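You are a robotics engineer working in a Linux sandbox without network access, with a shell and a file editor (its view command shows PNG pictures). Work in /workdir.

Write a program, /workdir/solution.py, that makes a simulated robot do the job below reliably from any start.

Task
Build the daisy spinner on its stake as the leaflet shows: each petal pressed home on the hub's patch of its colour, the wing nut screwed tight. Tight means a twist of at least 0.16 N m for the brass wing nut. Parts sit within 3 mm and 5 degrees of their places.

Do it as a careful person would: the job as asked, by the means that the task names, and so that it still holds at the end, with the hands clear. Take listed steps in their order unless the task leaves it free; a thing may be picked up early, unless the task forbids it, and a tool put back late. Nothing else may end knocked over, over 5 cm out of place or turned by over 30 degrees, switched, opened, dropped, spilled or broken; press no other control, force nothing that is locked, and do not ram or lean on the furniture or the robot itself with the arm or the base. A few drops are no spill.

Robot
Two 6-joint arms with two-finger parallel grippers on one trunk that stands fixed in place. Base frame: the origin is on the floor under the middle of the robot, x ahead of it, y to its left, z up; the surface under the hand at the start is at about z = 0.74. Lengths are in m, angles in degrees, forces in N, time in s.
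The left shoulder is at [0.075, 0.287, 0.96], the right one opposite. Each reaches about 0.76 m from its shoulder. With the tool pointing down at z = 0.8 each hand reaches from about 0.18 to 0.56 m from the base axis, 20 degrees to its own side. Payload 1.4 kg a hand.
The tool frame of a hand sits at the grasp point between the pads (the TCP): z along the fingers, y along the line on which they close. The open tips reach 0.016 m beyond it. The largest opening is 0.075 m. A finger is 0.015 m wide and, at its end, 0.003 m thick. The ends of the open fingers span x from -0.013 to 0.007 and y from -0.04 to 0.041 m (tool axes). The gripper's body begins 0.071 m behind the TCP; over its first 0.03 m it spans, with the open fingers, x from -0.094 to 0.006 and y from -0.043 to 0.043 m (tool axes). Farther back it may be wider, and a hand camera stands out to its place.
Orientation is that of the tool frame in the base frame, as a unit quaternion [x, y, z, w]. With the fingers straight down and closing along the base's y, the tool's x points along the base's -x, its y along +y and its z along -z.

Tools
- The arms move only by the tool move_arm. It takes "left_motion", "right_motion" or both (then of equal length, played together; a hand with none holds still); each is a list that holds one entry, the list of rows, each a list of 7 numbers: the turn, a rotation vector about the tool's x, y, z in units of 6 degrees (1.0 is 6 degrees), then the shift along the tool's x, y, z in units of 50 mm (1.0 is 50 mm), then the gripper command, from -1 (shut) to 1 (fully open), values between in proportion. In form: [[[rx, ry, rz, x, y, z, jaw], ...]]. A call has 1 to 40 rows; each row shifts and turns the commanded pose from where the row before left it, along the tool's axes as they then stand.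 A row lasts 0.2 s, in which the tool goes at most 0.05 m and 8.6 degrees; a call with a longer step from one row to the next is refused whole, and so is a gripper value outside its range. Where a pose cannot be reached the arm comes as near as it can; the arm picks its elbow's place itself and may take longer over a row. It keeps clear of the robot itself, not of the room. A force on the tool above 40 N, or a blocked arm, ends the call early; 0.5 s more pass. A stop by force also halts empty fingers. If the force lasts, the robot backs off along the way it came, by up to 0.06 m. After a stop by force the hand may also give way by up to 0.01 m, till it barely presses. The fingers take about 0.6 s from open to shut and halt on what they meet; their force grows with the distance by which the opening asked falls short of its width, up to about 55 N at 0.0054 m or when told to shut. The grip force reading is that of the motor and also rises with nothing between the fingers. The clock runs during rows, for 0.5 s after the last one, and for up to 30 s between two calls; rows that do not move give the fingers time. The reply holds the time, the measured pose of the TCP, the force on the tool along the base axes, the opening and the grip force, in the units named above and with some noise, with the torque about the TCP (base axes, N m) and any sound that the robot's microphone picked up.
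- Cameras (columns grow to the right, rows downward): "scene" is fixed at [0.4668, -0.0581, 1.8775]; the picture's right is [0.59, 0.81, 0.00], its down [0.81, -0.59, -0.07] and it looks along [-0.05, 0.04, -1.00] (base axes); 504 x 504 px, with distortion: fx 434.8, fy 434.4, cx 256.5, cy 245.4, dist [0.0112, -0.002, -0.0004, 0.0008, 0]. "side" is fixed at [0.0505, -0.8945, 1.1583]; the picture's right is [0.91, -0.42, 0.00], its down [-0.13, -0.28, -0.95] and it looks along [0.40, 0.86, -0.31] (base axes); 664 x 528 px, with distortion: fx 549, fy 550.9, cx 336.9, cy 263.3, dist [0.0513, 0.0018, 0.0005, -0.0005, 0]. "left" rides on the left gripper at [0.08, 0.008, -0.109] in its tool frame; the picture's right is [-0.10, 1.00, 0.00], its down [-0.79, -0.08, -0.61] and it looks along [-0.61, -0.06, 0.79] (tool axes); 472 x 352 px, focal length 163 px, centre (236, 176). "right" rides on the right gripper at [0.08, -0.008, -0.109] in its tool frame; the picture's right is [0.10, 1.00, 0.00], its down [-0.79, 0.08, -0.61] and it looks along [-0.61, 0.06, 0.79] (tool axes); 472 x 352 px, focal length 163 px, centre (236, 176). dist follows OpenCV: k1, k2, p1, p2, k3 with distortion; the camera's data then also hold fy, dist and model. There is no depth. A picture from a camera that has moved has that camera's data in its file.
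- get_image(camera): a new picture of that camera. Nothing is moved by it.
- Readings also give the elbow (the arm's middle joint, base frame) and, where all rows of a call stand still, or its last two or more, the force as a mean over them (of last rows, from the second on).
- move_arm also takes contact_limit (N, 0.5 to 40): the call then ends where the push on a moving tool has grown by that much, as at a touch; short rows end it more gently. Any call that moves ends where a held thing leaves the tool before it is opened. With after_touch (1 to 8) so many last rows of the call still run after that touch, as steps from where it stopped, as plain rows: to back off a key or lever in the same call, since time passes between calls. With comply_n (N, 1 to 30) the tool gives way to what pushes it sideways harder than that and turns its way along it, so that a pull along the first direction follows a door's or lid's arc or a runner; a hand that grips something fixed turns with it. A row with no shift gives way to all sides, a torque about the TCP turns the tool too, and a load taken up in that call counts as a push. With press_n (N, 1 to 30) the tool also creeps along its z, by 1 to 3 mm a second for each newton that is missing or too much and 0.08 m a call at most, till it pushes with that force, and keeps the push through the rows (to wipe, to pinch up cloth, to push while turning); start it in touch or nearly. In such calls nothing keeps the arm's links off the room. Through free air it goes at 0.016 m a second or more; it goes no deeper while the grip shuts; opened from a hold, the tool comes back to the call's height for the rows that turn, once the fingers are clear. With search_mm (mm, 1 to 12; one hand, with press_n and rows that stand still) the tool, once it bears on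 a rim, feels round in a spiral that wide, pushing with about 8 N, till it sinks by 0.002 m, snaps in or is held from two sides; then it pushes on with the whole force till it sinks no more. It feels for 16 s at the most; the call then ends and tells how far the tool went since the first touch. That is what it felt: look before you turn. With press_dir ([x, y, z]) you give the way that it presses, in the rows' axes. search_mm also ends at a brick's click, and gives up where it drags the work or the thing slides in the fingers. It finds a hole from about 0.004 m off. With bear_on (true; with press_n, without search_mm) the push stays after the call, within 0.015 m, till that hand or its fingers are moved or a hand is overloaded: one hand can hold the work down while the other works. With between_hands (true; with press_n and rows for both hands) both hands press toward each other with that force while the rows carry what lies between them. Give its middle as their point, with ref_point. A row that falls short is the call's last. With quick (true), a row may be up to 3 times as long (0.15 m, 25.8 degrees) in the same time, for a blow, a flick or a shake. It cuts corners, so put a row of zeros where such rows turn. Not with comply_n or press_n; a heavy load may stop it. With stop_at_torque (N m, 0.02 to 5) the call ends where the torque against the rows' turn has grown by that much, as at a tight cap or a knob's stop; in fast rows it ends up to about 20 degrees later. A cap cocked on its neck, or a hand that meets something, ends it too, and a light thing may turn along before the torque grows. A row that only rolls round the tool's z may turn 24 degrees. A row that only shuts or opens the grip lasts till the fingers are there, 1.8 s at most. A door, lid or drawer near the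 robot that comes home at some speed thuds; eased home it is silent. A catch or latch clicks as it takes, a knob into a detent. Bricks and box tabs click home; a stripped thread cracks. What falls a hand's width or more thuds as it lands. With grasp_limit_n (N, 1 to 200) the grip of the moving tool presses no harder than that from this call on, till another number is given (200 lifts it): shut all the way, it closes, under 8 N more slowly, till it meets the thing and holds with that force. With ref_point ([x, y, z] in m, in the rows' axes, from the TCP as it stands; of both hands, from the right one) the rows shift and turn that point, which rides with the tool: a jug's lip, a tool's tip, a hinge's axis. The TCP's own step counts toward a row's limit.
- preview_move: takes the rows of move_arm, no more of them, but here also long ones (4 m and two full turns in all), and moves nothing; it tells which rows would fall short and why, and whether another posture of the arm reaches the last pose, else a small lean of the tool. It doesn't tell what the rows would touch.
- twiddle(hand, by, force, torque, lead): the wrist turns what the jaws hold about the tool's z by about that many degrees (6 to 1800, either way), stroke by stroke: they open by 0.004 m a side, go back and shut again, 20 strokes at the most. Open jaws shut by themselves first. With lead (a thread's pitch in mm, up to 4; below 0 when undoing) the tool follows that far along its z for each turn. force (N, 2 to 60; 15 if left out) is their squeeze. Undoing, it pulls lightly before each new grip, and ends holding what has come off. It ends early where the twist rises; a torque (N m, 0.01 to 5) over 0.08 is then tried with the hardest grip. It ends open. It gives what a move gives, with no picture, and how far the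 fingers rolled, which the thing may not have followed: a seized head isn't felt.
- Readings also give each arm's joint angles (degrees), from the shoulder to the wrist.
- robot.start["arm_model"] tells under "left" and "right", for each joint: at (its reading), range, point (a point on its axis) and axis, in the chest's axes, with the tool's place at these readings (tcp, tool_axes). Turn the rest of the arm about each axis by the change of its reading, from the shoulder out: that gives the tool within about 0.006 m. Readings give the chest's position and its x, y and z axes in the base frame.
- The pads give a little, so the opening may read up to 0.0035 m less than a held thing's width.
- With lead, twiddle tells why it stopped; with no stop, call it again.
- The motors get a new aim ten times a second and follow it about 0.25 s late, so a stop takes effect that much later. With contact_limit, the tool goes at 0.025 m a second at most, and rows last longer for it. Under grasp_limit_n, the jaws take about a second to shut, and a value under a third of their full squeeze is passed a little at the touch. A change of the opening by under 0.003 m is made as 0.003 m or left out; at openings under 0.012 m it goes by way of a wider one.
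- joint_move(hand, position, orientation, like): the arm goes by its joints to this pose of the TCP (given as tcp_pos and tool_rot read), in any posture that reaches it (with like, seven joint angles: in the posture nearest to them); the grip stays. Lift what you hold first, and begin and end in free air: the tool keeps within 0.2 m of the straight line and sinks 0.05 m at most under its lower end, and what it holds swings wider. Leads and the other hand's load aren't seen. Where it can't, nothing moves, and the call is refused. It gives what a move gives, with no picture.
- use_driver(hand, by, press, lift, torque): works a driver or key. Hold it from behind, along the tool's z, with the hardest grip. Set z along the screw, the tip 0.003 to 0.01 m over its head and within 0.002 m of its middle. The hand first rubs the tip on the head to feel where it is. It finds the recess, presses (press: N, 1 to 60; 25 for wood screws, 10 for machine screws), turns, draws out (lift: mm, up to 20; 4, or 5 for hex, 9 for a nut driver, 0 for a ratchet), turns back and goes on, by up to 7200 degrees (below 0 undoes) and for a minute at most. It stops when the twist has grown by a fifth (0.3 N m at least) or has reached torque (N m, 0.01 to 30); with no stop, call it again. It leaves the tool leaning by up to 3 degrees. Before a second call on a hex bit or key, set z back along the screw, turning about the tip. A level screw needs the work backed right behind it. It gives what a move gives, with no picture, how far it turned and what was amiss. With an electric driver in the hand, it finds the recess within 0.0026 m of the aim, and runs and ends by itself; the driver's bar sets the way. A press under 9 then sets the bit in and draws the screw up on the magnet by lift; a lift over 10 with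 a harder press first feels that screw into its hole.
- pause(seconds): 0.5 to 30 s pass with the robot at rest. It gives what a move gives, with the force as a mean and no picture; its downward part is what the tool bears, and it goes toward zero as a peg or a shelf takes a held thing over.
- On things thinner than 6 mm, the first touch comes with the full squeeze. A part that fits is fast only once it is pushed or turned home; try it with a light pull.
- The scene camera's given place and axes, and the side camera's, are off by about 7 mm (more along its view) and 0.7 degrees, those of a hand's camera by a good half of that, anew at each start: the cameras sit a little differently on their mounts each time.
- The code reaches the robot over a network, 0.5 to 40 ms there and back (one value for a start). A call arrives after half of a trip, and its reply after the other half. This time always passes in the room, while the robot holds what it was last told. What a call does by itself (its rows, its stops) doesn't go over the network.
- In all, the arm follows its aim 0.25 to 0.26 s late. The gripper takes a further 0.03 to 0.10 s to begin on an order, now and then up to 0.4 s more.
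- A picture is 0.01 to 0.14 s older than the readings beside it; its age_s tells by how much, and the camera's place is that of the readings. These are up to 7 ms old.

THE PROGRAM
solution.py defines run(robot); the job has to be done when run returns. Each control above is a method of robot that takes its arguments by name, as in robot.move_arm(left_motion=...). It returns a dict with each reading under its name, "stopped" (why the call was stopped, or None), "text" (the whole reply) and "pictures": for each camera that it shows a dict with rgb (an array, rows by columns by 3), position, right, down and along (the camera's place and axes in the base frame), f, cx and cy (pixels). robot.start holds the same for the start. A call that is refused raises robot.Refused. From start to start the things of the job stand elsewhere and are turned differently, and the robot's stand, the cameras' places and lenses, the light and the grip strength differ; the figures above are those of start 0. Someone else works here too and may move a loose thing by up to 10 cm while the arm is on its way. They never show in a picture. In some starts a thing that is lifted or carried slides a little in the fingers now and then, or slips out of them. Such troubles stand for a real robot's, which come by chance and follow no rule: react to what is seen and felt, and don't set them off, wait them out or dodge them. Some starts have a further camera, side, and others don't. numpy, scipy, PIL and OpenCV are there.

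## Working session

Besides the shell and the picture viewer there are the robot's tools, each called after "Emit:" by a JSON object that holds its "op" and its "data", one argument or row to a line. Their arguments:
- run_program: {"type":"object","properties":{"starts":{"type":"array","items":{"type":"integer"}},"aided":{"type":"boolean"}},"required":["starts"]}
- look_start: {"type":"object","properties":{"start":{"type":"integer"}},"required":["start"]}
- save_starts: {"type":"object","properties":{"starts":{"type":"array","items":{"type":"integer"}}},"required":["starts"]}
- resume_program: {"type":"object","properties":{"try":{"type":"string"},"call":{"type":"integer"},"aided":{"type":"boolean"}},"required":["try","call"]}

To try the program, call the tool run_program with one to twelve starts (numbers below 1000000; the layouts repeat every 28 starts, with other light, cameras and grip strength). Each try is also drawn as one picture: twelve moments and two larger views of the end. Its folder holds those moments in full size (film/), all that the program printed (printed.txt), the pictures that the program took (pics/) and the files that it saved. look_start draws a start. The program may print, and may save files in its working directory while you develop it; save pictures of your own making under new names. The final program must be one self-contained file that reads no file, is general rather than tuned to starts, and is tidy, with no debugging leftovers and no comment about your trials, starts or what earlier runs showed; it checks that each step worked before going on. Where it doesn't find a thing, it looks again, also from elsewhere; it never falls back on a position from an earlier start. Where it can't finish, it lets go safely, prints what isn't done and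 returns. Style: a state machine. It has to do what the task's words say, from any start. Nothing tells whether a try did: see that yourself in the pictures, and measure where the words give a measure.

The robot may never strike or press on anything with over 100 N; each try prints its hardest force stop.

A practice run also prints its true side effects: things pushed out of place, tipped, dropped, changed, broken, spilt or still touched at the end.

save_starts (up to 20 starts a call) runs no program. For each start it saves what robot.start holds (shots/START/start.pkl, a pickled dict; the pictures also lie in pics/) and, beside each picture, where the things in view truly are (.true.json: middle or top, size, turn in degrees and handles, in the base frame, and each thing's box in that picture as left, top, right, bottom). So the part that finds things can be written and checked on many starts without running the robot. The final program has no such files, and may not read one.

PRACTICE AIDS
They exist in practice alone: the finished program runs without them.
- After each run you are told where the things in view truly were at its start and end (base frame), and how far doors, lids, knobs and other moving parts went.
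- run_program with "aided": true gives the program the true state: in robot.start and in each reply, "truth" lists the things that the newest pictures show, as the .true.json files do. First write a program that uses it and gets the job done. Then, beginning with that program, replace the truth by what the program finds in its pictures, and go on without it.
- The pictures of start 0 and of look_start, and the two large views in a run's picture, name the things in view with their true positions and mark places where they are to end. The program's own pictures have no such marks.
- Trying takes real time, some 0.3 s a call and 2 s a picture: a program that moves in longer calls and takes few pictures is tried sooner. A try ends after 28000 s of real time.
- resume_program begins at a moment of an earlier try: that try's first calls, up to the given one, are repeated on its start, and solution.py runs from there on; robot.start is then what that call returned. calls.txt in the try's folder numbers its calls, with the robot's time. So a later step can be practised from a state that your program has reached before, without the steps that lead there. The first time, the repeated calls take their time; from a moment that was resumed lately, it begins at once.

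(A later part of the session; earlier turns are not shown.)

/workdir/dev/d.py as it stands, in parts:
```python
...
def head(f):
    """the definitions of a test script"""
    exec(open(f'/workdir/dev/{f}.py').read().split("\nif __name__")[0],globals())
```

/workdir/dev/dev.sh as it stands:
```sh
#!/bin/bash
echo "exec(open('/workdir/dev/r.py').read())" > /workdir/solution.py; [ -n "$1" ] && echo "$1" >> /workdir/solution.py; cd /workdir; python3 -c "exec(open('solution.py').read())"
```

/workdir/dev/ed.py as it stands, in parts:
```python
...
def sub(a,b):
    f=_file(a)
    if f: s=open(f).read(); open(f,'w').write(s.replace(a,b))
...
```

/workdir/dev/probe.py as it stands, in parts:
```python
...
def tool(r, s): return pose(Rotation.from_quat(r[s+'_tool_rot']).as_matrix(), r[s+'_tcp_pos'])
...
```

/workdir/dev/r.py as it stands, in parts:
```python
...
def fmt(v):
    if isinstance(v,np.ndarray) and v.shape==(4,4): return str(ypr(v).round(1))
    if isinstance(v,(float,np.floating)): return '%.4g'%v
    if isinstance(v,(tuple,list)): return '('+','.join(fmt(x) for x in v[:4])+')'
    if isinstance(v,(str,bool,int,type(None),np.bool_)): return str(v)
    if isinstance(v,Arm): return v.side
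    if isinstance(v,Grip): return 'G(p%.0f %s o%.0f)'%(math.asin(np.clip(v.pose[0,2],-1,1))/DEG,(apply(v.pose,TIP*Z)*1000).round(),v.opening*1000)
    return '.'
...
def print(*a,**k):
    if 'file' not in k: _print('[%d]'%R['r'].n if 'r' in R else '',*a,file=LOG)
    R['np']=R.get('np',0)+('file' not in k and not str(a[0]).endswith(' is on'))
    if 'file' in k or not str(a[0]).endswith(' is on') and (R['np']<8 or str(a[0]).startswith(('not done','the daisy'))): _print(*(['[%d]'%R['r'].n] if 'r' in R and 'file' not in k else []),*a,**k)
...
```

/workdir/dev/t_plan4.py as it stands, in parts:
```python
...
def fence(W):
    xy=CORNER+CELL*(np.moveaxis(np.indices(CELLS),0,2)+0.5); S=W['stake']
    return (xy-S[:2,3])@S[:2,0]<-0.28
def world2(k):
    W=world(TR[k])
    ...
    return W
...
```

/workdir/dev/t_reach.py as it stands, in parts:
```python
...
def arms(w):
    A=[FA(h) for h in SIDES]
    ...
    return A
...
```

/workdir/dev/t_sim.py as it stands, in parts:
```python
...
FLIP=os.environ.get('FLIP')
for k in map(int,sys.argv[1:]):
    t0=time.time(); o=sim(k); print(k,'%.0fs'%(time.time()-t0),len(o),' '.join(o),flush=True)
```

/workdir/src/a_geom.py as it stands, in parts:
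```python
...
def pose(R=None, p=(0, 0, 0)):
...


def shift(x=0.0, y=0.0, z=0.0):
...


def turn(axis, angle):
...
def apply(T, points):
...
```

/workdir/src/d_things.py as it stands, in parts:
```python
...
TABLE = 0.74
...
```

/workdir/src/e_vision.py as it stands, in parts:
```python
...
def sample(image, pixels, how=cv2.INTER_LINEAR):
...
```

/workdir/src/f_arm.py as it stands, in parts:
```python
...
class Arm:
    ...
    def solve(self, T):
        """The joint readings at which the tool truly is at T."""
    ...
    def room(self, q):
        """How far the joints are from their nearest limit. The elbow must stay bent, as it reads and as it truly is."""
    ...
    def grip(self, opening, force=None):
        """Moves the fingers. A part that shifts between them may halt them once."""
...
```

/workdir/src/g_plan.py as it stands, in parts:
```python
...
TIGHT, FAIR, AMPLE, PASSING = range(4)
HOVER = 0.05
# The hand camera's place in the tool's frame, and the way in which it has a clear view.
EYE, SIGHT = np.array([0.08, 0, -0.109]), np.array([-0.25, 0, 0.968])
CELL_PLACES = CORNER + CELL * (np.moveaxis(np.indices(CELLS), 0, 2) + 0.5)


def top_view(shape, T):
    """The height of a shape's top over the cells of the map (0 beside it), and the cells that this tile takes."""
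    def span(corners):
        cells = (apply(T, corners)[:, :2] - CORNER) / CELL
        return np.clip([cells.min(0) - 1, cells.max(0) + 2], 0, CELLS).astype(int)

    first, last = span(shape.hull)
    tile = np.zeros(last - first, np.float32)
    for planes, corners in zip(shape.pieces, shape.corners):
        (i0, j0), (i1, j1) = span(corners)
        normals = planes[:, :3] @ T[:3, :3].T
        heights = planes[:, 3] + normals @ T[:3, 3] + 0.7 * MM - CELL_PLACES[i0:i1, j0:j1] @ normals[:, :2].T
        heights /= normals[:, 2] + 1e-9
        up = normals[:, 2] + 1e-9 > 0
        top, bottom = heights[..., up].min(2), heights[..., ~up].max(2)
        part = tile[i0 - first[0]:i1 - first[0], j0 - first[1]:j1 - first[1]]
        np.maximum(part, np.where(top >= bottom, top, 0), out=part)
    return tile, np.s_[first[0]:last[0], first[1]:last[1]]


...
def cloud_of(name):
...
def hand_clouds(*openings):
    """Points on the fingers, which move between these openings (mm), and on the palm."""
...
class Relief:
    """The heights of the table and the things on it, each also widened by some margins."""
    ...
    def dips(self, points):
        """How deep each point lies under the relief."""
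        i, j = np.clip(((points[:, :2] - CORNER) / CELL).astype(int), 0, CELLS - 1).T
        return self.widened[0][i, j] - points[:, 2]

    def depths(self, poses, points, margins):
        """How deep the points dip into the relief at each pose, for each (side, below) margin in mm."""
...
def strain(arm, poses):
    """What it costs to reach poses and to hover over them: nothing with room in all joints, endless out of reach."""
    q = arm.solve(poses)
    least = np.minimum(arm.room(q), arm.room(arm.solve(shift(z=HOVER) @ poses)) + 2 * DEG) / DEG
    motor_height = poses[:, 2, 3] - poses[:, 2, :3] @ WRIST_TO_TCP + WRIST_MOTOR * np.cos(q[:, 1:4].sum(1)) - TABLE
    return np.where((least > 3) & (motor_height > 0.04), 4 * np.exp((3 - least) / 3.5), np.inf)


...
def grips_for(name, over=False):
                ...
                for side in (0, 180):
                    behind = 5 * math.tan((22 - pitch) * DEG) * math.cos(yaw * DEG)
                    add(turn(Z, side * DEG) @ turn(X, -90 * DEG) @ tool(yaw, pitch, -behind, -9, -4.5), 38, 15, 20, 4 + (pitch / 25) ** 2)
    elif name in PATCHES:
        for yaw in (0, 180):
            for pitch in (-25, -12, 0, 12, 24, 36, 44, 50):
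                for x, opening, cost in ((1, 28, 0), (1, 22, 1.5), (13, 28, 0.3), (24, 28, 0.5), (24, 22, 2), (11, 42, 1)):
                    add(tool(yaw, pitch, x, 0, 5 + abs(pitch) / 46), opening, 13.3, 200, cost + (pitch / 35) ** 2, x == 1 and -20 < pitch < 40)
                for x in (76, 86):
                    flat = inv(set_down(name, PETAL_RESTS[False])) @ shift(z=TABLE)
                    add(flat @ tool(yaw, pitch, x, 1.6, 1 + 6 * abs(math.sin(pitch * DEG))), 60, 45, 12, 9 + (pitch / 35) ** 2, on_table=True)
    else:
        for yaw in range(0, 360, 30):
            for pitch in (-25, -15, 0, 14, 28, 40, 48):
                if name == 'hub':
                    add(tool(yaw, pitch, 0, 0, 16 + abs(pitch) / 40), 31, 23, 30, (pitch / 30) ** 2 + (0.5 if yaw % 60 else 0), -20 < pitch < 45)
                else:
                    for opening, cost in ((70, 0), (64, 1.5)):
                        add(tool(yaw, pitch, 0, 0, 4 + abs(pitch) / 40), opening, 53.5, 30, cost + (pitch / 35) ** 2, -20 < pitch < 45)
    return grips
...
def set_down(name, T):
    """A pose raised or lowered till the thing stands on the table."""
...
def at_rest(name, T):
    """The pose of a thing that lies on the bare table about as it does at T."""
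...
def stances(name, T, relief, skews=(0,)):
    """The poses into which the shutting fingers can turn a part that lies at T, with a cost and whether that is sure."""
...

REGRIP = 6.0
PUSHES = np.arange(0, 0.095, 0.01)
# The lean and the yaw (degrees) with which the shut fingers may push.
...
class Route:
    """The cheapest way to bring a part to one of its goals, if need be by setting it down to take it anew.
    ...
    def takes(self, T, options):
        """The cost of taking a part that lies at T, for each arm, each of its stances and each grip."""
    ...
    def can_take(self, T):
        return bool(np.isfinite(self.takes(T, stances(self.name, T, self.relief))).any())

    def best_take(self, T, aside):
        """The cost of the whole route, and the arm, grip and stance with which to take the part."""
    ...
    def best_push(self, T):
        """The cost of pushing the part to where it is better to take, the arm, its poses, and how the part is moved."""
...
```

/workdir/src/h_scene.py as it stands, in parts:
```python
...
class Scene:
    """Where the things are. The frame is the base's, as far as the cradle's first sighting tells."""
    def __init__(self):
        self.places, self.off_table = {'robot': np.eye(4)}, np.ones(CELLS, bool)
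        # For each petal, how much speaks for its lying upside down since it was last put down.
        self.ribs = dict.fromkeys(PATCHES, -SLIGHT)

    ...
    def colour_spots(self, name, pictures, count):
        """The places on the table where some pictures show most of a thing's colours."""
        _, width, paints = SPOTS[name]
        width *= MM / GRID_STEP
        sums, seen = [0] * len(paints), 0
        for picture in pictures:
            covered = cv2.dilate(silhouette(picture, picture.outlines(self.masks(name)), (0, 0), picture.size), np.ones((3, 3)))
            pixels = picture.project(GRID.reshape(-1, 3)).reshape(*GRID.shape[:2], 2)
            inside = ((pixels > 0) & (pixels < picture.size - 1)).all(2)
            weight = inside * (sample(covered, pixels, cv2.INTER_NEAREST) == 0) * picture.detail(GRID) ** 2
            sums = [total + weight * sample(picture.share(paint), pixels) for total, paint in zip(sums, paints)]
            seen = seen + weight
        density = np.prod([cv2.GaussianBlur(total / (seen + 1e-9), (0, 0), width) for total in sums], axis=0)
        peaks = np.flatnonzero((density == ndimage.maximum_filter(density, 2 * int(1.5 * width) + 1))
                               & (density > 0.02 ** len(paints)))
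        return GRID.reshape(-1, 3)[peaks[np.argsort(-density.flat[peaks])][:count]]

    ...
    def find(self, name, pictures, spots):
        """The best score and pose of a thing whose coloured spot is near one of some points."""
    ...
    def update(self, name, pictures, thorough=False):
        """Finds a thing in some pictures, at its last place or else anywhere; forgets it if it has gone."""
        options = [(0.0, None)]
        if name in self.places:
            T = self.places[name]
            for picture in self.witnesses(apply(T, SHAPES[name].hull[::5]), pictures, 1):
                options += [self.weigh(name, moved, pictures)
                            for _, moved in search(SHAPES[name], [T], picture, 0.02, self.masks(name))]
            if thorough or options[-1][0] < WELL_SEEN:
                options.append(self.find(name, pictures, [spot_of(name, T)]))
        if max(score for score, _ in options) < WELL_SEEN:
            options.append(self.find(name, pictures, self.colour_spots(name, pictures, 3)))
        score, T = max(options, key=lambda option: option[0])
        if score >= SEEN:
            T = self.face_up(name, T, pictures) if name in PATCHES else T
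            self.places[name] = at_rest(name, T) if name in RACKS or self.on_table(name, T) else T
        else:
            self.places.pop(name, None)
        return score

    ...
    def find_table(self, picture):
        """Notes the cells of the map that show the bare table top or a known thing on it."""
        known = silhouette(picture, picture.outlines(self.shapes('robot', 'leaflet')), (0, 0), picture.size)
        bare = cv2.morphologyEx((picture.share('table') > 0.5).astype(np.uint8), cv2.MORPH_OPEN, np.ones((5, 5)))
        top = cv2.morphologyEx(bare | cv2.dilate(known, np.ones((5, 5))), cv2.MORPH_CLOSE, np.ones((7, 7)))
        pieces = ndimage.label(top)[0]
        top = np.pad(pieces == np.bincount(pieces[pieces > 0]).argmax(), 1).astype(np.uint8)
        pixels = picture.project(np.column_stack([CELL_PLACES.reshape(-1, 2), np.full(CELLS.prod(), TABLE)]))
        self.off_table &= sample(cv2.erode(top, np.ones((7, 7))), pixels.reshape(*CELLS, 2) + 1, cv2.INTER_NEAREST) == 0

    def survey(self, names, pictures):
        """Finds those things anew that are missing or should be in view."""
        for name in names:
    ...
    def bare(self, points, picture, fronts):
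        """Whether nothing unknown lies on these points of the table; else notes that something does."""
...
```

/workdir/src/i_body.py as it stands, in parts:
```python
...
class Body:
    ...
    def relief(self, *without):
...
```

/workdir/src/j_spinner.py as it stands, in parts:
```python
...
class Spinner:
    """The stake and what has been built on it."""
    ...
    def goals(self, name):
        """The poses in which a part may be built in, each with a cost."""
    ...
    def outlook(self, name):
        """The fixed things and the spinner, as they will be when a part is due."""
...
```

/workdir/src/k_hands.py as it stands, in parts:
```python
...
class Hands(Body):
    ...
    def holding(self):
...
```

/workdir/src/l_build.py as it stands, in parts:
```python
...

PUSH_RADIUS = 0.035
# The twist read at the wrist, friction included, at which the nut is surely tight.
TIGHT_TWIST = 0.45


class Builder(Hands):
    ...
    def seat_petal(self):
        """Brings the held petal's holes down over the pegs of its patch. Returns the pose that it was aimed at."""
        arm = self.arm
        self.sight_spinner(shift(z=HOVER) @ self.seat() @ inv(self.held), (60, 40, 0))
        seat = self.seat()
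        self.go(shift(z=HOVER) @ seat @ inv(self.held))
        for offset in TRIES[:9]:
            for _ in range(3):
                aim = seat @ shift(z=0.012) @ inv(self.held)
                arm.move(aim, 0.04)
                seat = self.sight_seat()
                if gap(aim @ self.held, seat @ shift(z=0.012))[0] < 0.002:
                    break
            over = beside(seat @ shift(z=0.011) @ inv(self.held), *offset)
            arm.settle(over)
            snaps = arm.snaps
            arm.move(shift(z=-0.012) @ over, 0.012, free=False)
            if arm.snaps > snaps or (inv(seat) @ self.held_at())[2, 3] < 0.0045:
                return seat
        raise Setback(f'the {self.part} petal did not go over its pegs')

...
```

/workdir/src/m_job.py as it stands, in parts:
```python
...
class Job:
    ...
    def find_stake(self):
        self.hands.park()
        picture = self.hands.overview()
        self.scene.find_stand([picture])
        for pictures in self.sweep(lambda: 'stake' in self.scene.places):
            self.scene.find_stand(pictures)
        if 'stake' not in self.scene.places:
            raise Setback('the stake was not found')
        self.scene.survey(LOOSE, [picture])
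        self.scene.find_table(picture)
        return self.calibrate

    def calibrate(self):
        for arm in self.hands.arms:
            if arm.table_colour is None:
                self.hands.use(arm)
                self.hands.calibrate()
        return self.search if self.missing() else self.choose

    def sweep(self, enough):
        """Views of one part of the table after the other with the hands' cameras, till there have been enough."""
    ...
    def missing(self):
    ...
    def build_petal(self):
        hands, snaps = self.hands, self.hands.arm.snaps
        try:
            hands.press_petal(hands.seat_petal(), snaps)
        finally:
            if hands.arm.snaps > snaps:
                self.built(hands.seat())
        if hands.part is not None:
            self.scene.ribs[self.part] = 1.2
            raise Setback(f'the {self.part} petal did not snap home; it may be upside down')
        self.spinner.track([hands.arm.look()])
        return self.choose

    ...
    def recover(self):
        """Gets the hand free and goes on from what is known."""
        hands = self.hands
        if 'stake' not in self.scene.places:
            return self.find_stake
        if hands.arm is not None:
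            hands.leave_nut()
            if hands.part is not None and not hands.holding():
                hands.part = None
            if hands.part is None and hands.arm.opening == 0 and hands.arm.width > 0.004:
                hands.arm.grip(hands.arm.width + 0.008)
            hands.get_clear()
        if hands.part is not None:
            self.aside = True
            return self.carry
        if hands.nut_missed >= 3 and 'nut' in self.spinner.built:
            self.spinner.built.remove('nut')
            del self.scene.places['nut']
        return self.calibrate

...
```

```bash
cd /workdir; cp -r src dev/src_v5; cat dev/ed.py; cat > /tmp/e1.py <<'P'
exec(open('/workdir/dev/ed.py').read())
# blade grips
sub("""                for x in (76, 86):
                    flat = inv(set_down(name, PETAL_RESTS[False])) @ shift(z=TABLE)
                    add(flat @ tool(yaw, pitch, x, 1.6, 1 + 6 * abs(math.sin(pitch * DEG))), 60, 45, 12, 9 + (pitch / 35) ** 2, on_table=True)
""","""            # By the blade's edges, with the finger at the low edge sweeping the table.
            flat = inv(set_down(name, PETAL_RESTS[False])) @ shift(z=TABLE)
            for pitch, roll in ((-25, 8), (0, 8), (24, 8), (36, 8), (44, 8), (50, 8), (53, 14)):
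                for x, cost in ((76, 9), (84, 12), (92, 22))[:1 + 2 * (pitch >= 50)]:
                    T = shift(x * MM, 1.6 * MM) @ turn(X, roll * DEG) @ tool(yaw, pitch, 0, 0, 0)
                    T = shift(z=1 * MM - apply(T, hand_clouds(58)[0])[:, 2].min()) @ T
                    add(flat @ T, 58, 45, 12, cost + (pitch / 35) ** 2, on_table=True)
""")
sub("""    return np.where((least > 3) & (motor_height > 0.04), 4 * np.exp((3 - least) / 3.5), np.inf)
""","""    return np.where((least > 0.5) & (motor_height > 0.04), 4 * np.exp((3 - least) / 3.5) + LAST_RESORT * (least < 3), np.inf)
""")
sub("""HOVER = 0.05
""","""HOVER = 0.05
# Costs, by which plans are compared: of setting a part down to take it anew, and of working at the very end of the reach.
REGRIP, LAST_RESORT = 6.0, 30.0
""")
sub("""REGRIP = 6.0
PUSHES""","""PUSHES""")
sub("""        return bool(np.isfinite(self.takes(T, stances(self.name, T, self.relief))).any())
""","""        return bool(self.takes(T, stances(self.name, T, self.relief)).min(initial=np.inf) < LAST_RESORT)
""")
# the table top
sub("""        self.places, self.off_table = {'robot': np.eye(4)}, np.ones(CELLS, bool)
""","""        self.places, self.off_table, self.table_top = {'robot': np.eye(4)}, np.ones(CELLS, bool), np.ones(CELLS, bool)
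""")
sub("""        peaks = np.flatnonzero((density == ndimage.maximum_filter(density, 2 * int(1.5 * width) + 1))
                               & (density > 0.02 ** len(paints)))
""","""        peaks = np.flatnonzero((density == ndimage.maximum_filter(density, 2 * int(1.5 * width) + 1))
                               & (density > 0.02 ** len(paints)) & self.table_top[cells_of(GRID)])
""")
sub("""        i, j = np.clip(((points[:, :2] - CORNER) / CELL).astype(int), 0, CELLS - 1).T
        return self.widened[0][i, j] - points[:, 2]
""","""        return self.widened[0][cells_of(points)] - points[:, 2]
""")
sub("""def top_view(shape, T):
""","""def cells_of(points):
    return tuple(np.moveaxis(np.clip(((points[..., :2] - CORNER) / CELL).astype(int), 0, CELLS - 1), -1, 0))


def top_view(shape, T):
""")
sub("""        if max(score for score, _ in options) < WELL_SEEN:
            options.append(self.find(name, pictures, self.colour_spots(name, pictures, 3)))
""","""        if max(score for score, _ in options) < WELL_SEEN:
            score, T = self.find(name, pictures, self.colour_spots(name, pictures, 3))
            strayed = T is not None and name in self.places and gap(T, self.places[name])[0] > 0.2
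            options.append((score * (score > WELL_SEEN or not strayed), T))
""")
sub("""        self.off_table &= sample(cv2.erode(top, np.ones((7, 7))), pixels.reshape(*CELLS, 2) + 1, cv2.INTER_NEAREST) == 0
""","""        self.off_table &= sample(cv2.erode(top, np.ones((7, 7))), pixels.reshape(*CELLS, 2) + 1, cv2.INTER_NEAREST) == 0
        outline = cv2.convexHull(cv2.findNonZero((~self.off_table).astype(np.uint8)))
        self.table_top = cv2.dilate(cv2.fillConvexPoly(np.zeros(CELLS, np.uint8), outline, 1), np.ones((21, 21))) > 0
""")
sub('''        """Notes the cells of the map that show the bare table top or a known thing on it."""''','''        """Notes the cells of the map that show the bare table or a known thing on it, and the outline around them."""''')
sub("""        self.scene.survey(LOOSE, [picture])
        self.scene.find_table(picture)
        return self.calibrate
""","""        self.scene.find_table(picture)
        self.scene.survey(LOOSE, [picture])
        self.scene.find_table(picture)
        return self.calibrate
""")
sub("""        return self.search if self.missing() else self.choose

    def sweep""","""        return self.search if self.missing() or self.setbacks else self.choose

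    def sweep""")
sub("""            if hands.part is not None and not hands.holding():
                hands.part = None
""","""            if hands.part is not None:
                hands.arm.grip(0)
            if not hands.holding():
                hands.part = None
""")
sub("""        for offset in TRIES[:9]:
            for _ in range(3):
                aim = seat""","""        for offset in PEG_TRIES:
            for _ in range(3):
                aim = seat""")
sub("""PUSH_RADIUS = 0.035
""","""PUSH_RADIUS = 0.035
# A leaning hand drifts ahead as it sinks, so the aims over the pegs lie a little behind (mm along and across the hand).
PEG_TRIES = 2 * [(0.5, 0), (1.2, 0), (0.4, 0.9), (0.4, -0.9), (-0.5, 0)] + [(1.8, 1), (1.8, -1)]
""")
P
python3 /tmp/e1.py; sed -i 's/^for k in map(int,sys.argv\[1:\]):/W_=float(os.environ.get("WR",0))\nfor k in map(int,sys.argv[1:]):/; s/o=sim(k);/o=sim(k,W_);/' dev/t_sim.py; (WR=0 timeout 500 python3 dev/t_sim.py 4 14 9 > /tmp/o1 2>&1 &); WR=4 timeout 500 python3 dev/t_sim.py 4 14 9; sleep 20; cat /tmp/o1; cat dev/t5.py
```

```text
import glob as _g
def _file(a):
    F=[f for f in sorted(_g.glob('/workdir/src/*.py')) if a in open(f).read()]
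    n=sum(open(f).read().count(a) for f in F)
    if n!=1: print('!! SKIPPED',n,'matches:',a[:70]); return None
    return F[0]
def sub(a,b):
    f=_file(a)
    if f: s=open(f).read(); open(f,'w').write(s.replace(a,b))
def cut(a,b,new=''):
    """replace from the start of a up to the start of b (None: end of file)"""
    f=_file(a)
    if not f: return
    s=open(f).read(); i=s.index(a); j=len(s) if b is None else s.find(b,i+1)
    if j<0: print('!! SKIPPED no end',b[:60]); return
    open(f,'w').write(s[:i]+new+s[j:])
4 79s 18 blu-rv cen-lv PUSHorange ora-r!v hub-l yel-lv yel-l ora-lv ora-l red-rv red-l pur-lv pur-l blu-l gre-l cen-r nut-rv nut-r
14 67s 18 pur-lv nut-lv PUSHorange ora-lv hub-l yel-rv yel-l ora-l cen-lv red-l pur-l blu-rv blu-l gre-lv gre-l cen-l nut-lv nut-l
9 52s 17 pur-lv cen-lv ora-l!v PUSHred red-lv hub-l yel-l ora-l red-l pur-l blu-rv blu-l gre-lv gre-l cen-l nut-lv nut-l
4 77s 18 blu-rv cen-lv PUSHorange ora-r!v hub-l yel-lv yel-l ora-lv ora-l red-rv red-l pur-lv pur-l blu-l gre-l cen-r nut-rv nut-r
14 68s 18 pur-lv nut-lv PUSHorange ora-lv hub-l yel-rv yel-l ora-l cen-lv red-l pur-l blu-rv blu-l gre-lv gre-l cen-l nut-lv nut-l
9 56s 17 pur-lv cen-lv ora-l!v PUSHred red-lv hub-l yel-l ora-l red-l pur-l blu-rv blu-l gre-lv gre-l cen-l nut-lv nut-l
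__name__='x'
exec(open('/workdir/dev/t_see.py').read())
sel=eval(sys.argv[1]) if len(sys.argv)>1 else None
ims=[]
for k,D,W in datas(sel):
    p=Picture(D['scene'],camera_pose(D['scene'])); sc=Scene(); out=[]; t0=time.time()
    s=sc.find_stand([p]); off=W['stake']@inv(sc.places['stake']); p.pose=off@p.pose
    for n in ('stake','cradle','leaflet'): sc.places[n]=off@sc.places[n]
    sc.survey(LOOSE,[p]); t1=time.time()-t0
    for n in RACKS:
        m=min([r for r in RACKS if r in W],key=lambda r:gap(W[r],sc.places[n])[0]); out.append('%.0f'%np.hypot(*err(n,sc.places[n],W[m])[0][:2]))
    for n in PARTS:
        pics=[unpack(d) for d in D['views'][n]]; s=sc.update(n,pics,True)
        if n not in sc.places: out.append('%s LOST %.2f'%(n,s)); continue
        T=sc.places[n]; d,y=err(n,T,W[n]); bad=np.hypot(*d[:2])>3 or abs(d[2])>2.5 or abs(y)>4 or s<0.62
        out.append('%s %.2f'%(n[:3],s)+(' !%.0f,%.0f,%.0f'%(np.hypot(*d[:2]),d[2],y) if bad else ''))
        if bad:
            for q in pics: im=overlay(q,[(SHAPES[n],T)],size=220); cv2.putText(im,'%d %s'%(k,n),(2,14),0,0.5,(255,255,255)); ims.append(im)
    print(k,'%.1f %.1fs'%(t1,time.time()-t0),'|'.join(out),flush=True)
if ims: tile(ims[:48],8)
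```

```bash
cd /workdir; cat > /tmp/a.py <<'P'
exec(open('/workdir/dev/r.py').read()); head('t_plan4')
for w in (0,4):
    W=world2(4); A=arms(w); n='orange'; print('stretch',A[1].stretch)
    sc=Scene(); sc.places.update(W); sp=Spinner(sc)
    r=Route(n,False,A,{m:T for m,T in W.items() if m not in(n,'blue','centre')},fence(W),sp.goals(n),sp.outlook(n))
    print(fmt(r.best_take(W[n],True)))
    c=r.takes(W[n],stances(n,W[n],r.relief))
    for k,g in enumerate(r.grips):
        if g.on_table and g.pose[0,2]<-0.7: print('  ',fmt(g),c[1,:,k].min().round(1),(A[1].room(A[1].solve(W[n]@g.pose))/DEG).round(1))
    c,a,tools,by=r.best_push(W[n]); print(c,a.side,ypr(tools[0]).round(),(apply(inv(W[n])@tools[0],TIP*Z)*1000).round(),len(tools),ypr(by@W[n]).round(), (a.room(a.solve(tools))/DEG).round(1))
P
python3 /tmp/a.py; cp runs/050_start26/solution.py /tmp/x; cat /tmp/x
```

```text
stretch 0
(inf,None,None,None)
   G(p-50 [76. -0.  9.] o58) inf -1.5
   G(p-50 [84. -0.  9.] o58) inf 3.8
   G(p-50 [92. -0.  9.] o58) inf 9.0
   G(p-53 [76. -1. 12.] o58) inf 3.5
   G(p-53 [84. -1. 12.] o58) inf 8.7
   G(p-53 [92. -1. 12.] o58) inf 13.9
59.743926787718436 right [ -68.    0. -122.  759.  -86.  753.] [26. 68. 19.] 4 [-138.    0.  -13.  759.   24.  741.] [1.  1.  1.6 2.8]
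stretch 0.016655298852145617
(inf,None,None,None)
   G(p-50 [76. -0.  9.] o58) inf -1.5
   G(p-50 [84. -0.  9.] o58) inf 3.8
   G(p-50 [92. -0.  9.] o58) inf 9.1
   G(p-53 [76. -1. 12.] o58) inf 3.6
   G(p-53 [84. -1. 12.] o58) inf 8.8
   G(p-53 [92. -1. 12.] o58) inf 14.0
59.18674514061644 right [ -68.    0. -122.  759.  -86.  753.] [26. 68. 19.] 4 [-138.    0.  -13.  759.   24.  741.] [1.3 1.2 1.8 3.1]
exec(open('/workdir/dev/r.py').read())
```

```bash
cd /workdir; cat > /tmp/a.py <<'P'
exec(open('/workdir/dev/r.py').read()); head('t_plan4')
W=world2(4); A=arms(0); n='orange'; T=W[n]; print(ypr(W['stake']).round(), ypr(at_rest(n,T)).round(1), ypr(T).round(1))
sc=Scene(); sc.places.update(W); sp=Spinner(sc)
r=Route(n,False,A,{m:T for m,T in W.items() if m not in(n,'blue','centre')},fence(W),sp.goals(n),sp.outlook(n))
own=Relief({n:T}); bare=Relief({})
for k,g in enumerate(r.grips):
    if g.on_table and g.pose[0,2]<-0.7:
        P=(T@g.pose)[None]; f,p=hand_clouds(58,49)
        print(fmt(g),strain(A[1],P).round(1),(r.relief.depths(P,f,((0,0),))*1000).round(1),(r.relief.depths(P,p,((4,4),))*1000).round(1),(bare.depths(P,p,((4,4),))*1000).round(1),(own.depths(P,hand_clouds(58)[0],((0,0),))*1000).round(1), (A[1].solve(P)/DEG).round())
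P
python3 /tmp/a.py; grep -n -A12 "def palm_shape" src/d_things.py; grep -n -A12 "def finger_sections" src/d_things.py
```

```text
[-45.   0.   0. 548. -53. 740.] [-163.     0.   -13.   775.4   -6.1  741.6] [-163.     0.   -13.   775.4   -6.1  740.9]
G(p-50 [76. -0.  9.] o58) [inf] [[-0.3]] [[79.6]] [[-9.9]] [[-0.3]] [[ 26.  87. -66.  20. -12.  -0.]]
G(p-50 [84. -0.  9.] o58) [3.2] [[-0.3]] [[47.6]] [[-9.9]] [[-0.3]] [[ 26.  80. -54.  14. -12.  -0.]]
G(p-50 [92. -0.  9.] o58) [0.7] [[-0.3]] [[35.6]] [[-9.9]] [[-0.3]] [[ 26.  77. -46.  10. -12.  -0.]]
G(p-53 [76. -1. 12.] o58) [3.5] [[-0.3]] [[86.7]] [[-2.4]] [[-0.3]] [[ 27.  82. -54.  10. -17.  -5.]]
G(p-53 [84. -1. 12.] o58) [0.8] [[-0.3]] [[54.]] [[-2.4]] [[-0.3]] [[ 28.  78. -46.   6. -17.  -5.]]
G(p-53 [92. -1. 12.] o58) [0.2] [[-0.3]] [[41.7]] [[-2.4]] [[-0.3]] [[ 28.  75. -40.   3. -17.  -5.]]
30:def palm_shape(opening):
31-    """The hand without its fingers: rail, wrist and camera."""
32-    half = max(45, opening / MM / 2 + 26)
33-    shape = Shape().box(-95, 8, -half, half, -76, -62).box(-95, 8, -46, 46, -101, -76).drum(36, -200, -101, 8, (-44, 0))
34-    camera = Shape().box(-12.5, 12.5, -22, 22, -12.5, 12.5)
35-    return shape.box(-15, 80, -14, 14, -133, -121).add(camera, shift(0.093, 0, -0.127) @ turn(Y, -38 * DEG)).done()
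36-
37-
38-def robot_shape():
39-    """The robot's platform, its trunk and the feet of its arms, in the base frame."""
40-    shape = Shape().box(-200, 158, -430, 430, 840, 868).box(-200, 75, -75, 75, 868, 1600)
41-    return shape.drum(50, 868, 1010, 12, (60, 300)).drum(50, 868, 1010, 12, (60, -300)).done()
42-
12:def finger_sections(side, opening):
13-    levels = ((16, -4.6, 0, 2.65), (3, -17, 0.1, 4.95), (-10.8, -29.4, 0.9, 7.5),
14-              (-36, -51.5, 2.3, 18), (-49, -75, 1.8, 23.3), (-65, -92, 2, 24.5))
15-    half = opening / MM / 2
16-    return [rectangle(back, 6, side * (half + inner), side * (half + outer), z) for z, back, inner, outer in levels]
17-
18-
19-def fingers_shape(opening):
20-    """The fingers in the tool's frame, with the edges that show against the room."""
21-    shape = Shape()
22-    for side in (-1, 1):
23-        shape.loft(*finger_sections(side, opening), paint='dark')
24-    shape.lines = [line for line in shape.lines if all(end[2] > (-50 if end[0] > 0 else -37) for end in line[:2])]
```

```bash
cd /workdir; cat >> /tmp/a.py <<'P'
g=[g for g in r.grips if g.on_table and g.pose[0,2]<-0.7][4]; P=T@g.pose
h=r.relief.widened[0]; im=cv2.applyColorMap(np.clip((h-TABLE)*2500,0,255).astype(np.uint8),cv2.COLORMAP_JET)
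im=cv2.resize(im,None,fx=3,fy=3,interpolation=0)
for c in (*hand_clouds(58),apply(inv(P)@T,cloud_of(n))):
    q=apply(P,c); d=r.relief.dips(q)
    for (i,j),dd in zip((q[:,:2]-CORNER)/CELL*3,d): cv2.circle(im,(int(j),int(i)),1,(255,255,255) if dd<0 else (255,0,255),-1)
cv2.imwrite('view/a.png',im[750:1600,750:1600][::-1,::-1]); print(ypr(W['leaflet']).round()); print(TR[4]['picture leaflet'] if 'picture leaflet' in TR[4] else [ (k,v) for k,v in TR[4].items() if 'leaf' in k])
P
python3 /tmp/a.py | tail -2; grep -n -A10 "def leaflet_shape" src/d_things.py
```

```text
G(p-53 [84. -1. 12.] o58) [0.8] [[-0.3]] [[54.]] [[-2.4]] [[-0.3]] [[ 28.  78. -46.   6. -17.  -5.]]
G(p-53 [92. -1. 12.] o58) [0.2] [[-0.3]] [[41.7]] [[-2.4]] [[-0.3]] [[ 28.  75. -40.   3. -17.  -5.]]
44:def leaflet_shape():
45-    """The origin is on the table under the middle of its lower edge, and it leans back along x."""
46-    def level(x0, x1, z):
47-        return rectangle(x0, x1, -210, 210, z)
48-
49-    shape = Shape().loft(level(0, 3, 2), level(150, 153, 265), paint='paper')
50-    return shape.loft(level(6, 193, 0), level(156, 193, 260)).done(8)
51-
52-
53-def cradle_shape():
54-    """The origin is on the table under the axle's place, and the stake's shaft lies along -x."""Traceback (most recent call last):
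  File "/tmp/a.py", line 16, in <module>
    cv2.imwrite('view/a.png',im[750:1600,750:1600][::-1,::-1]); print(ypr(W['leaflet']).round()); print(TR[4]['picture leaflet'] if 'picture leaflet' in TR[4] else [ (k,v) for k,v in TR[4].items() if 'leaf' in k])
                                                                          ~^^^^^^^^^^^
KeyError: 'leaflet'
```

View /workdir/view/a.png

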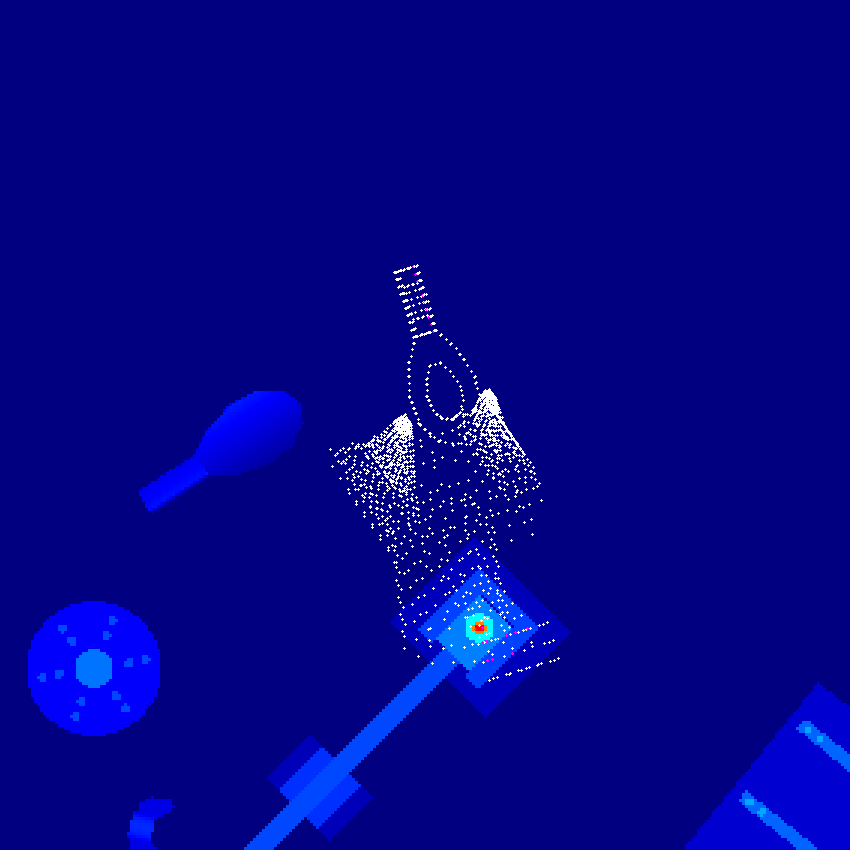

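```bash
cd /workdir; dev/dev.sh "STOP=lambda job,state: state.__name__=='study' and job.part=='hub' and not job.aside"; cat solution.py
```

```text
exec(open('/workdir/dev/r.py').read())
STOP=lambda job,state: state.__name__=='study' and job.part=='hub' and not job.aside
```

Emit:
{"op": "run_program", "data": {
  "starts": [4,32,60,14,42,9,37,26],
  "aided": true
}}

```text
start 4: the program ran to its end; ended at 571 s after 256 calls; force stops 0; side effects: none; picture: runs/051_start4/film.png
truly, at the start (base frame, m): spinner hub middle [0.521, 0.204, 0.752], turned 99.0 degrees; daisy centre middle [0.621, 0.105, 0.748], turned 5.0 degrees; red petal middle [0.416, -0.342, 0.758], turned 171.0 degrees; orange petal middle [0.729, -0.022, 0.748], turned 137.0 degrees; yellow petal middle [0.291, -0.197, 0.748], turned 121.0 degrees; green petal middle [0.369, -0.001, 0.748], turned -84.0 degrees; blue petal middle [0.552, -0.192, 0.748], turned -8.0 degrees; purple petal middle [0.665, 0.119, 0.748], turned 3.0 degrees; brass wing nut middle [0.414, 0.167, 0.748], turned -14.0 degrees; spinner stake middle [0.465, 0.03, 0.787], turned -135.0 degrees; right petal rack middle [0.403, -0.269, 0.754], turned -129.0 degrees
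truly, at the end (base frame, m): spinner hub middle [0.521, 0.204, 0.752], turned 99.0 degrees; daisy centre middle [0.299, 0.007, 0.748], turned -84.0 degrees; red petal middle [0.416, -0.342, 0.758], turned 171.0 degrees; orange petal middle [0.729, -0.022, 0.748], turned 137.0 degrees; yellow petal middle [0.291, -0.197, 0.748], turned 121.0 degrees; green petal middle [0.369, -0.001, 0.748], turned -84.0 degrees; blue petal middle [0.317, -0.076, 0.748], turned -87.0 degrees; purple petal middle [0.665, 0.119, 0.748], turned 3.0 degrees; brass wing nut middle [0.414, 0.167, 0.748], turned -14.0 degrees; clay pot middle [0.382, -0.707, 0.777], turned -135.0 degrees; right petal rack middle [0.403, -0.269, 0.754], turned -129.0 degrees
[105] decide: there is no way to get hold of the orange
[115] decide: there is no way to get hold of the orange
[125] decide: there is no way to get hold of the orange
[135] decide: there is no way to get hold of the orange
[145] decide: there is no way to get hold of the orange
[155] decide: there is no way to get hold of the orange
[165] decide: there is no way to get hold of the orange
[256] not done: not built in are hub, yellow, orange, red, purple, blue, green, centre, nut
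cpu 91 mem 188

start 32: the program ran to its end; ended at 630 s after 267 calls; force stops 0; side effects: none; picture: runs/051_start32/film.png
truly, at the start (base frame, m): spinner hub middle [0.521, 0.204, 0.752], turned 99.0 degrees; daisy centre middle [0.621, 0.105, 0.748], turned 5.0 degrees; red petal middle [0.416, -0.342, 0.758], turned 171.0 degrees; orange petal middle [0.729, -0.022, 0.748], turned 137.0 degrees; yellow petal middle [0.291, -0.197, 0.748], turned 121.0 degrees; green petal middle [0.369, -0.001, 0.748], turned -84.0 degrees; blue petal middle [0.552, -0.192, 0.748], turned -8.0 degrees; purple petal middle [0.665, 0.119, 0.748], turned 3.0 degrees; brass wing nut middle [0.414, 0.167, 0.748], turned -14.0 degrees; right petal rack middle [0.403, -0.269, 0.754], turned -129.0 degrees; spinner stake middle [0.465, 0.03, 0.787], turned -135.0 degrees; daisy spinner leaflet middle [0.699, -0.323, 0.873], turned -133.0 degrees
truly, at the end (base frame, m): spinner hub middle [0.521, 0.204, 0.752], turned 99.0 degrees; daisy centre middle [0.299, 0.025, 0.748], turned -83.0 degrees; red petal middle [0.416, -0.342, 0.758], turned 171.0 degrees; orange petal middle [0.729, -0.022, 0.748], turned 137.0 degrees; yellow petal middle [0.291, -0.197, 0.748], turned 121.0 degrees; green petal middle [0.369, -0.001, 0.748], turned -84.0 degrees; blue petal middle [0.322, -0.066, 0.748], turned -85.0 degrees; purple petal middle [0.665, 0.119, 0.748], turned 3.0 degrees; brass wing nut middle [0.414, -0.419, 0.752], turned 151.0 degrees; clay pot middle [0.382, -0.707, 0.777], turned -135.0 degrees; right petal rack middle [0.403, -0.269, 0.754], turned -129.0 degrees
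[103] decide: there is no way to get hold of the orange
[112] decide: there is no way to get hold of the orange
[146] decide: there is no way to get hold of the orange
[156] decide: there is no way to get hold of the orange
[165] decide: there is no way to get hold of the orange
[174] decide: there is no way to get hold of the orange
[183] decide: there is no way to get hold of the orange
[267] not done: not built in are hub, yellow, orange, red, purple, blue, green, centre, nut
cpu 123 mem 328

start 60: the program ran to its end; ended at 578 s after 259 calls; force stops 0; side effects: none; picture: runs/051_start60/film.png
truly, at the start (base frame, m): spinner hub middle [0.521, 0.204, 0.752], turned 99.0 degrees; daisy centre middle [0.621, 0.105, 0.748], turned 5.0 degrees; red petal middle [0.416, -0.342, 0.758], turned 171.0 degrees; orange petal middle [0.729, -0.022, 0.748], turned 137.0 degrees; yellow petal middle [0.291, -0.197, 0.748], turned 121.0 degrees; green petal middle [0.369, -0.001, 0.748], turned -84.0 degrees; blue petal middle [0.552, -0.192, 0.748], turned -8.0 degrees; purple petal middle [0.665, 0.119, 0.748], turned 3.0 degrees; brass wing nut middle [0.414, 0.167, 0.748], turned -14.0 degrees; right petal rack middle [0.403, -0.269, 0.754], turned -129.0 degrees; spinner stake middle [0.465, 0.03, 0.787], turned -135.0 degrees
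truly, at the end (base frame, m): spinner hub middle [0.521, 0.204, 0.752], turned 99.0 degrees; daisy centre middle [0.295, 0.005, 0.748], turned -81.0 degrees; red petal middle [0.416, -0.342, 0.758], turned 171.0 degrees; orange petal middle [0.729, -0.022, 0.748], turned 137.0 degrees; yellow petal middle [0.291, -0.197, 0.748], turned 121.0 degrees; green petal middle [0.369, -0.001, 0.748], turned -84.0 degrees; blue petal middle [0.321, -0.088, 0.748], turned -89.0 degrees; purple petal middle [0.665, 0.119, 0.748], turned 3.0 degrees; brass wing nut middle [0.478, 0.154, 0.748], turned -16.0 degrees; clay pot middle [0.382, -0.707, 0.777], turned -135.0 degrees; right petal rack middle [0.403, -0.269, 0.754], turned -129.0 degrees
[103] decide: there is no way to get hold of the orange
[117] take: the nut is not where it was
[127] decide: there is no way to get hold of the orange
[137] decide: there is no way to get hold of the orange
[147] decide: there is no way to get hold of the orange
[157] decide: there is no way to get hold of the orange
[167] decide: there is no way to get hold of the orange
[259] not done: not built in are hub, yellow, orange, red, purple, blue, green, centre, nut
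cpu 97 mem 331

start 14: the program ran to its end; ended at 642 s after 352 calls; force stops 0; side effects: none; picture: runs/051_start14/film.png
truly, at the start (base frame, m): spinner hub middle [0.351, 0.3, 0.752], turned 54.0 degrees; daisy centre middle [0.365, -0.057, 0.748], turned -101.0 degrees; red petal middle [0.323, -0.069, 0.748], turned 116.0 degrees; orange petal middle [0.684, 0.106, 0.748], turned 165.0 degrees; yellow petal middle [0.399, -0.237, 0.76], turned -106.0 degrees; green petal middle [0.554, 0.404, 0.75], turned 108.0 degrees; blue petal middle [0.544, -0.267, 0.75], turned 77.0 degrees; purple petal middle [0.546, 0.143, 0.748], turned 67.0 degrees; brass wing nut middle [0.538, -0.077, 0.748], turned 49.0 degrees; right petal rack middle [0.413, -0.195, 0.754], turned -92.0 degrees; spinner stake middle [0.458, 0.05, 0.787], turned -90.0 degrees; left petal rack middle [0.543, 0.305, 0.754], turned 101.0 degrees
truly, at the end (base frame, m): spinner hub middle [0.351, 0.3, 0.752], turned 54.0 degrees; daisy centre middle [0.365, -0.057, 0.748], turned -101.0 degrees; red petal middle [0.323, -0.069, 0.748], turned 116.0 degrees; orange petal middle [0.341, 0.188, 0.748], turned 29.0 degrees; yellow petal middle [0.399, -0.237, 0.76], turned -106.0 degrees; green petal middle [0.554, 0.404, 0.75], turned 108.0 degrees; blue petal middle [0.544, -0.267, 0.75], turned 77.0 degrees; purple petal middle [0.391, 0.13, 0.748], turned 122.0 degrees; brass wing nut middle [0.407, 0.383, 0.748], turned -178.0 degrees
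[109] decide: there is no way to get hold of the orange
[118] decide: there is no way to get hold of the orange
[127] decide: there is no way to get hold of the orange
[136] decide: there is no way to get hold of the orange
[145] decide: there is no way to get hold of the orange
[193] take: the left arm was stopped in row 3 (left hand): the held thing left the tool; the commanded pose is now the measured one
[197] carry: the orange has slipped out of the fingers
[352] not done: not built in are hub, yellow, orange, red, purple, blue, green, centre, nut
cpu 103 mem 335

start 42: the program ran to its end; ended at 636 s after 362 calls; force stops 0; side effects: none; picture: runs/051_start42/film.png
truly, at the start (base frame, m): spinner hub middle [0.35, 0.3, 0.752], turned 54.0 degrees; daisy centre middle [0.365, -0.057, 0.748], turned -101.0 degrees; red petal middle [0.323, -0.068, 0.748], turned 116.0 degrees; orange petal middle [0.683, 0.107, 0.748], turned 165.0 degrees; yellow petal middle [0.399, -0.237, 0.76], turned -106.0 degrees; green petal middle [0.554, 0.404, 0.75], turned 108.0 degrees; blue petal middle [0.544, -0.267, 0.75], turned 77.0 degrees; purple petal middle [0.546, 0.143, 0.748], turned 67.0 degrees; brass wing nut middle [0.538, -0.077, 0.748], turned 49.0 degrees; right petal rack middle [0.413, -0.195, 0.754], turned -92.0 degrees; spinner stake middle [0.457, 0.05, 0.787], turned -90.0 degrees; left petal rack middle [0.542, 0.305, 0.754], turned 101.0 degrees
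truly, at the end (base frame, m): spinner hub middle [0.35, 0.3, 0.752], turned 54.0 degrees; daisy centre middle [0.365, -0.057, 0.748], turned -101.0 degrees; red petal middle [0.323, -0.068, 0.748], turned 116.0 degrees; orange petal middle [0.413, 0.413, 0.748], turned 62.0 degrees; yellow petal middle [0.399, -0.237, 0.76], turned -106.0 degrees; green petal middle [0.554, 0.404, 0.75], turned 108.0 degrees; blue petal middle [0.544, -0.267, 0.75], turned 77.0 degrees; purple petal middle [0.343, 0.143, 0.748], turned 120.0 degrees; brass wing nut middle [0.476, -0.327, 0.748], turned -134.0 degrees
[100] carry: the left arm was stopped in row 5 (left hand): the held thing left the tool; the commanded pose is now the measured one
[104] carry: the nut has slipped out of the fingers
[128] take: the left arm was stopped in row 4 (left hand): the held thing left the tool; the commanded pose is now the measured one
[132] carry: the nut has slipped out of the fingers
[154] take: the fingers missed the nut
[171] take: the nut is not where it was
[201] carry: the right arm was stopped in row 3 (right hand): the held thing left the tool; the commanded pose is now the measured one
[362] not done: not built in are hub, yellow, orange, red, purple, blue, green, centre, nut
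cpu 144 mem 343

start 9: the program ran to its end; ended at 230 s after 145 calls; force stops 0; side effects: none; picture: runs/051_start9/film.png
truly, at the start (base frame, m): spinner hub middle [0.321, 0.382, 0.752], turned -47.0 degrees; daisy centre middle [0.617, 0.02, 0.748], turned -84.0 degrees; red petal middle [0.638, -0.017, 0.748], turned -122.0 degrees; orange petal middle [0.688, 0.379, 0.748], turned -180.0 degrees; yellow petal middle [0.542, 0.233, 0.748], turned 105.0 degrees; green petal middle [0.47, 0.453, 0.771], turned -101.0 degrees; blue petal middle [0.383, 0.013, 0.748], turned 128.0 degrees; purple petal middle [0.676, 0.234, 0.748], turned 16.0 degrees; brass wing nut middle [0.385, 0.28, 0.748], turned 0.0 degrees; spinner stake middle [0.457, 0.15, 0.787], turned -90.0 degrees; right petal rack middle [0.48, -0.107, 0.754], turned -109.0 degrees; left petal rack middle [0.529, 0.432, 0.754], turned 79.0 degrees
truly, at the end (base frame, m): spinner hub middle [0.321, 0.382, 0.752], turned -47.0 degrees; daisy centre middle [0.429, 0.329, 0.748], turned -83.0 degrees; red petal middle [0.638, -0.017, 0.748], turned -122.0 degrees; orange petal middle [0.349, -0.175, 0.748], turned 33.0 degrees; yellow petal middle [0.542, 0.233, 0.748], turned 105.0 degrees; green petal middle [0.47, 0.453, 0.771], turned -101.0 degrees; blue petal middle [0.383, 0.013, 0.748], turned 128.0 degrees; purple petal middle [0.337, 0.236, 0.748], turned -29.0 degrees; brass wing nut middle [0.385, 0.28, 0.748], turned 0.0 degrees; left petal rack middle [0.529, 0.432, 0.754], turned 79.0 degrees
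[91] take: the fingers did not get down beside the centre
[145] not done: not built in are hub, yellow, orange, red, purple, blue, green, centre, nut
cpu 40 mem 190

start 37: the program ran to its end; ended at 199 s after 122 calls; force stops 0; side effects: none; picture: runs/051_start37/film.png
truly, at the start (base frame, m): spinner hub middle [0.321, 0.382, 0.752], turned -47.0 degrees; daisy centre middle [0.617, 0.02, 0.748], turned -84.0 degrees; red petal middle [0.638, -0.017, 0.748], turned -122.0 degrees; orange petal middle [0.688, 0.379, 0.748], turned -180.0 degrees; yellow petal middle [0.542, 0.233, 0.748], turned 105.0 degrees; green petal middle [0.47, 0.453, 0.771], turned -101.0 degrees; blue petal middle [0.383, 0.013, 0.748], turned 128.0 degrees; purple petal middle [0.676, 0.234, 0.748], turned 16.0 degrees; brass wing nut middle [0.385, 0.28, 0.748], turned 0.0 degrees; spinner stake middle [0.458, 0.15, 0.787], turned -90.0 degrees; left petal rack middle [0.529, 0.432, 0.754], turned 79.0 degrees; right petal rack middle [0.48, -0.107, 0.754], turned -109.0 degrees
truly, at the end (base frame, m): spinner hub middle [0.321, 0.382, 0.752], turned -47.0 degrees; daisy centre middle [0.344, -0.091, 0.748], turned -146.0 degrees; red petal middle [0.638, -0.018, 0.748], turned -122.0 degrees; orange petal middle [0.403, 0.367, 0.748], turned -146.0 degrees; yellow petal middle [0.542, 0.233, 0.748], turned 105.0 degrees; green petal middle [0.47, 0.453, 0.771], turned -101.0 degrees; blue petal middle [0.383, 0.013, 0.748], turned 128.0 degrees; purple petal middle [0.338, 0.236, 0.748], turned -27.0 degrees; brass wing nut middle [0.385, 0.28, 0.748], turned 0.0 degrees; left petal rack middle [0.529, 0.432, 0.754], turned 79.0 degrees
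[122] not done: not built in are hub, yellow, orange, red, purple, blue, green, centre, nut
cpu 35 mem 188

start 26: the program ran to its end; ended at 172 s after 99 calls; force stops 0; side effects: none; picture: runs/051_start26/film.png
truly, at the start (base frame, m): spinner hub middle [0.334, 0.346, 0.752], turned -122.0 degrees; daisy centre middle [0.637, -0.005, 0.748], turned -140.0 degrees; red petal middle [0.443, -0.117, 0.751], turned 131.0 degrees; orange petal middle [0.608, -0.076, 0.748], turned -100.0 degrees; yellow petal middle [0.309, -0.053, 0.748], turned -38.0 degrees; green petal middle [0.461, 0.271, 0.756], turned -80.0 degrees; blue petal middle [0.612, -0.252, 0.752], turned 153.0 degrees; purple petal middle [0.62, 0.347, 0.748], turned 74.0 degrees; brass wing nut middle [0.352, -0.204, 0.748], turned 52.0 degrees; right petal rack middle [0.487, -0.216, 0.754], turned -92.0 degrees; spinner stake middle [0.408, 0.05, 0.787], turned -90.0 degrees; left petal rack middle [0.546, 0.235, 0.754], turned 109.0 degrees
truly, at the end (base frame, m): spinner hub middle [0.334, 0.346, 0.752], turned -122.0 degrees; daisy centre middle [0.359, -0.128, 0.748], turned -75.0 degrees; red petal middle [0.443, -0.117, 0.751], turned 131.0 degrees; orange petal middle [0.313, 0.138, 0.748], turned 61.0 degrees; yellow petal middle [0.309, -0.053, 0.748], turned -38.0 degrees; green petal middle [0.461, 0.271, 0.756], turned -80.0 degrees; blue petal middle [0.612, -0.252, 0.752], turned 153.0 degrees; purple petal middle [0.62, 0.347, 0.748], turned 74.0 degrees; brass wing nut middle [0.352, -0.204, 0.748], turned 52.0 degrees
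[99] not done: not built in are hub, yellow, orange, red, purple, blue, green, centre, nut
cpu 31 mem 187
```

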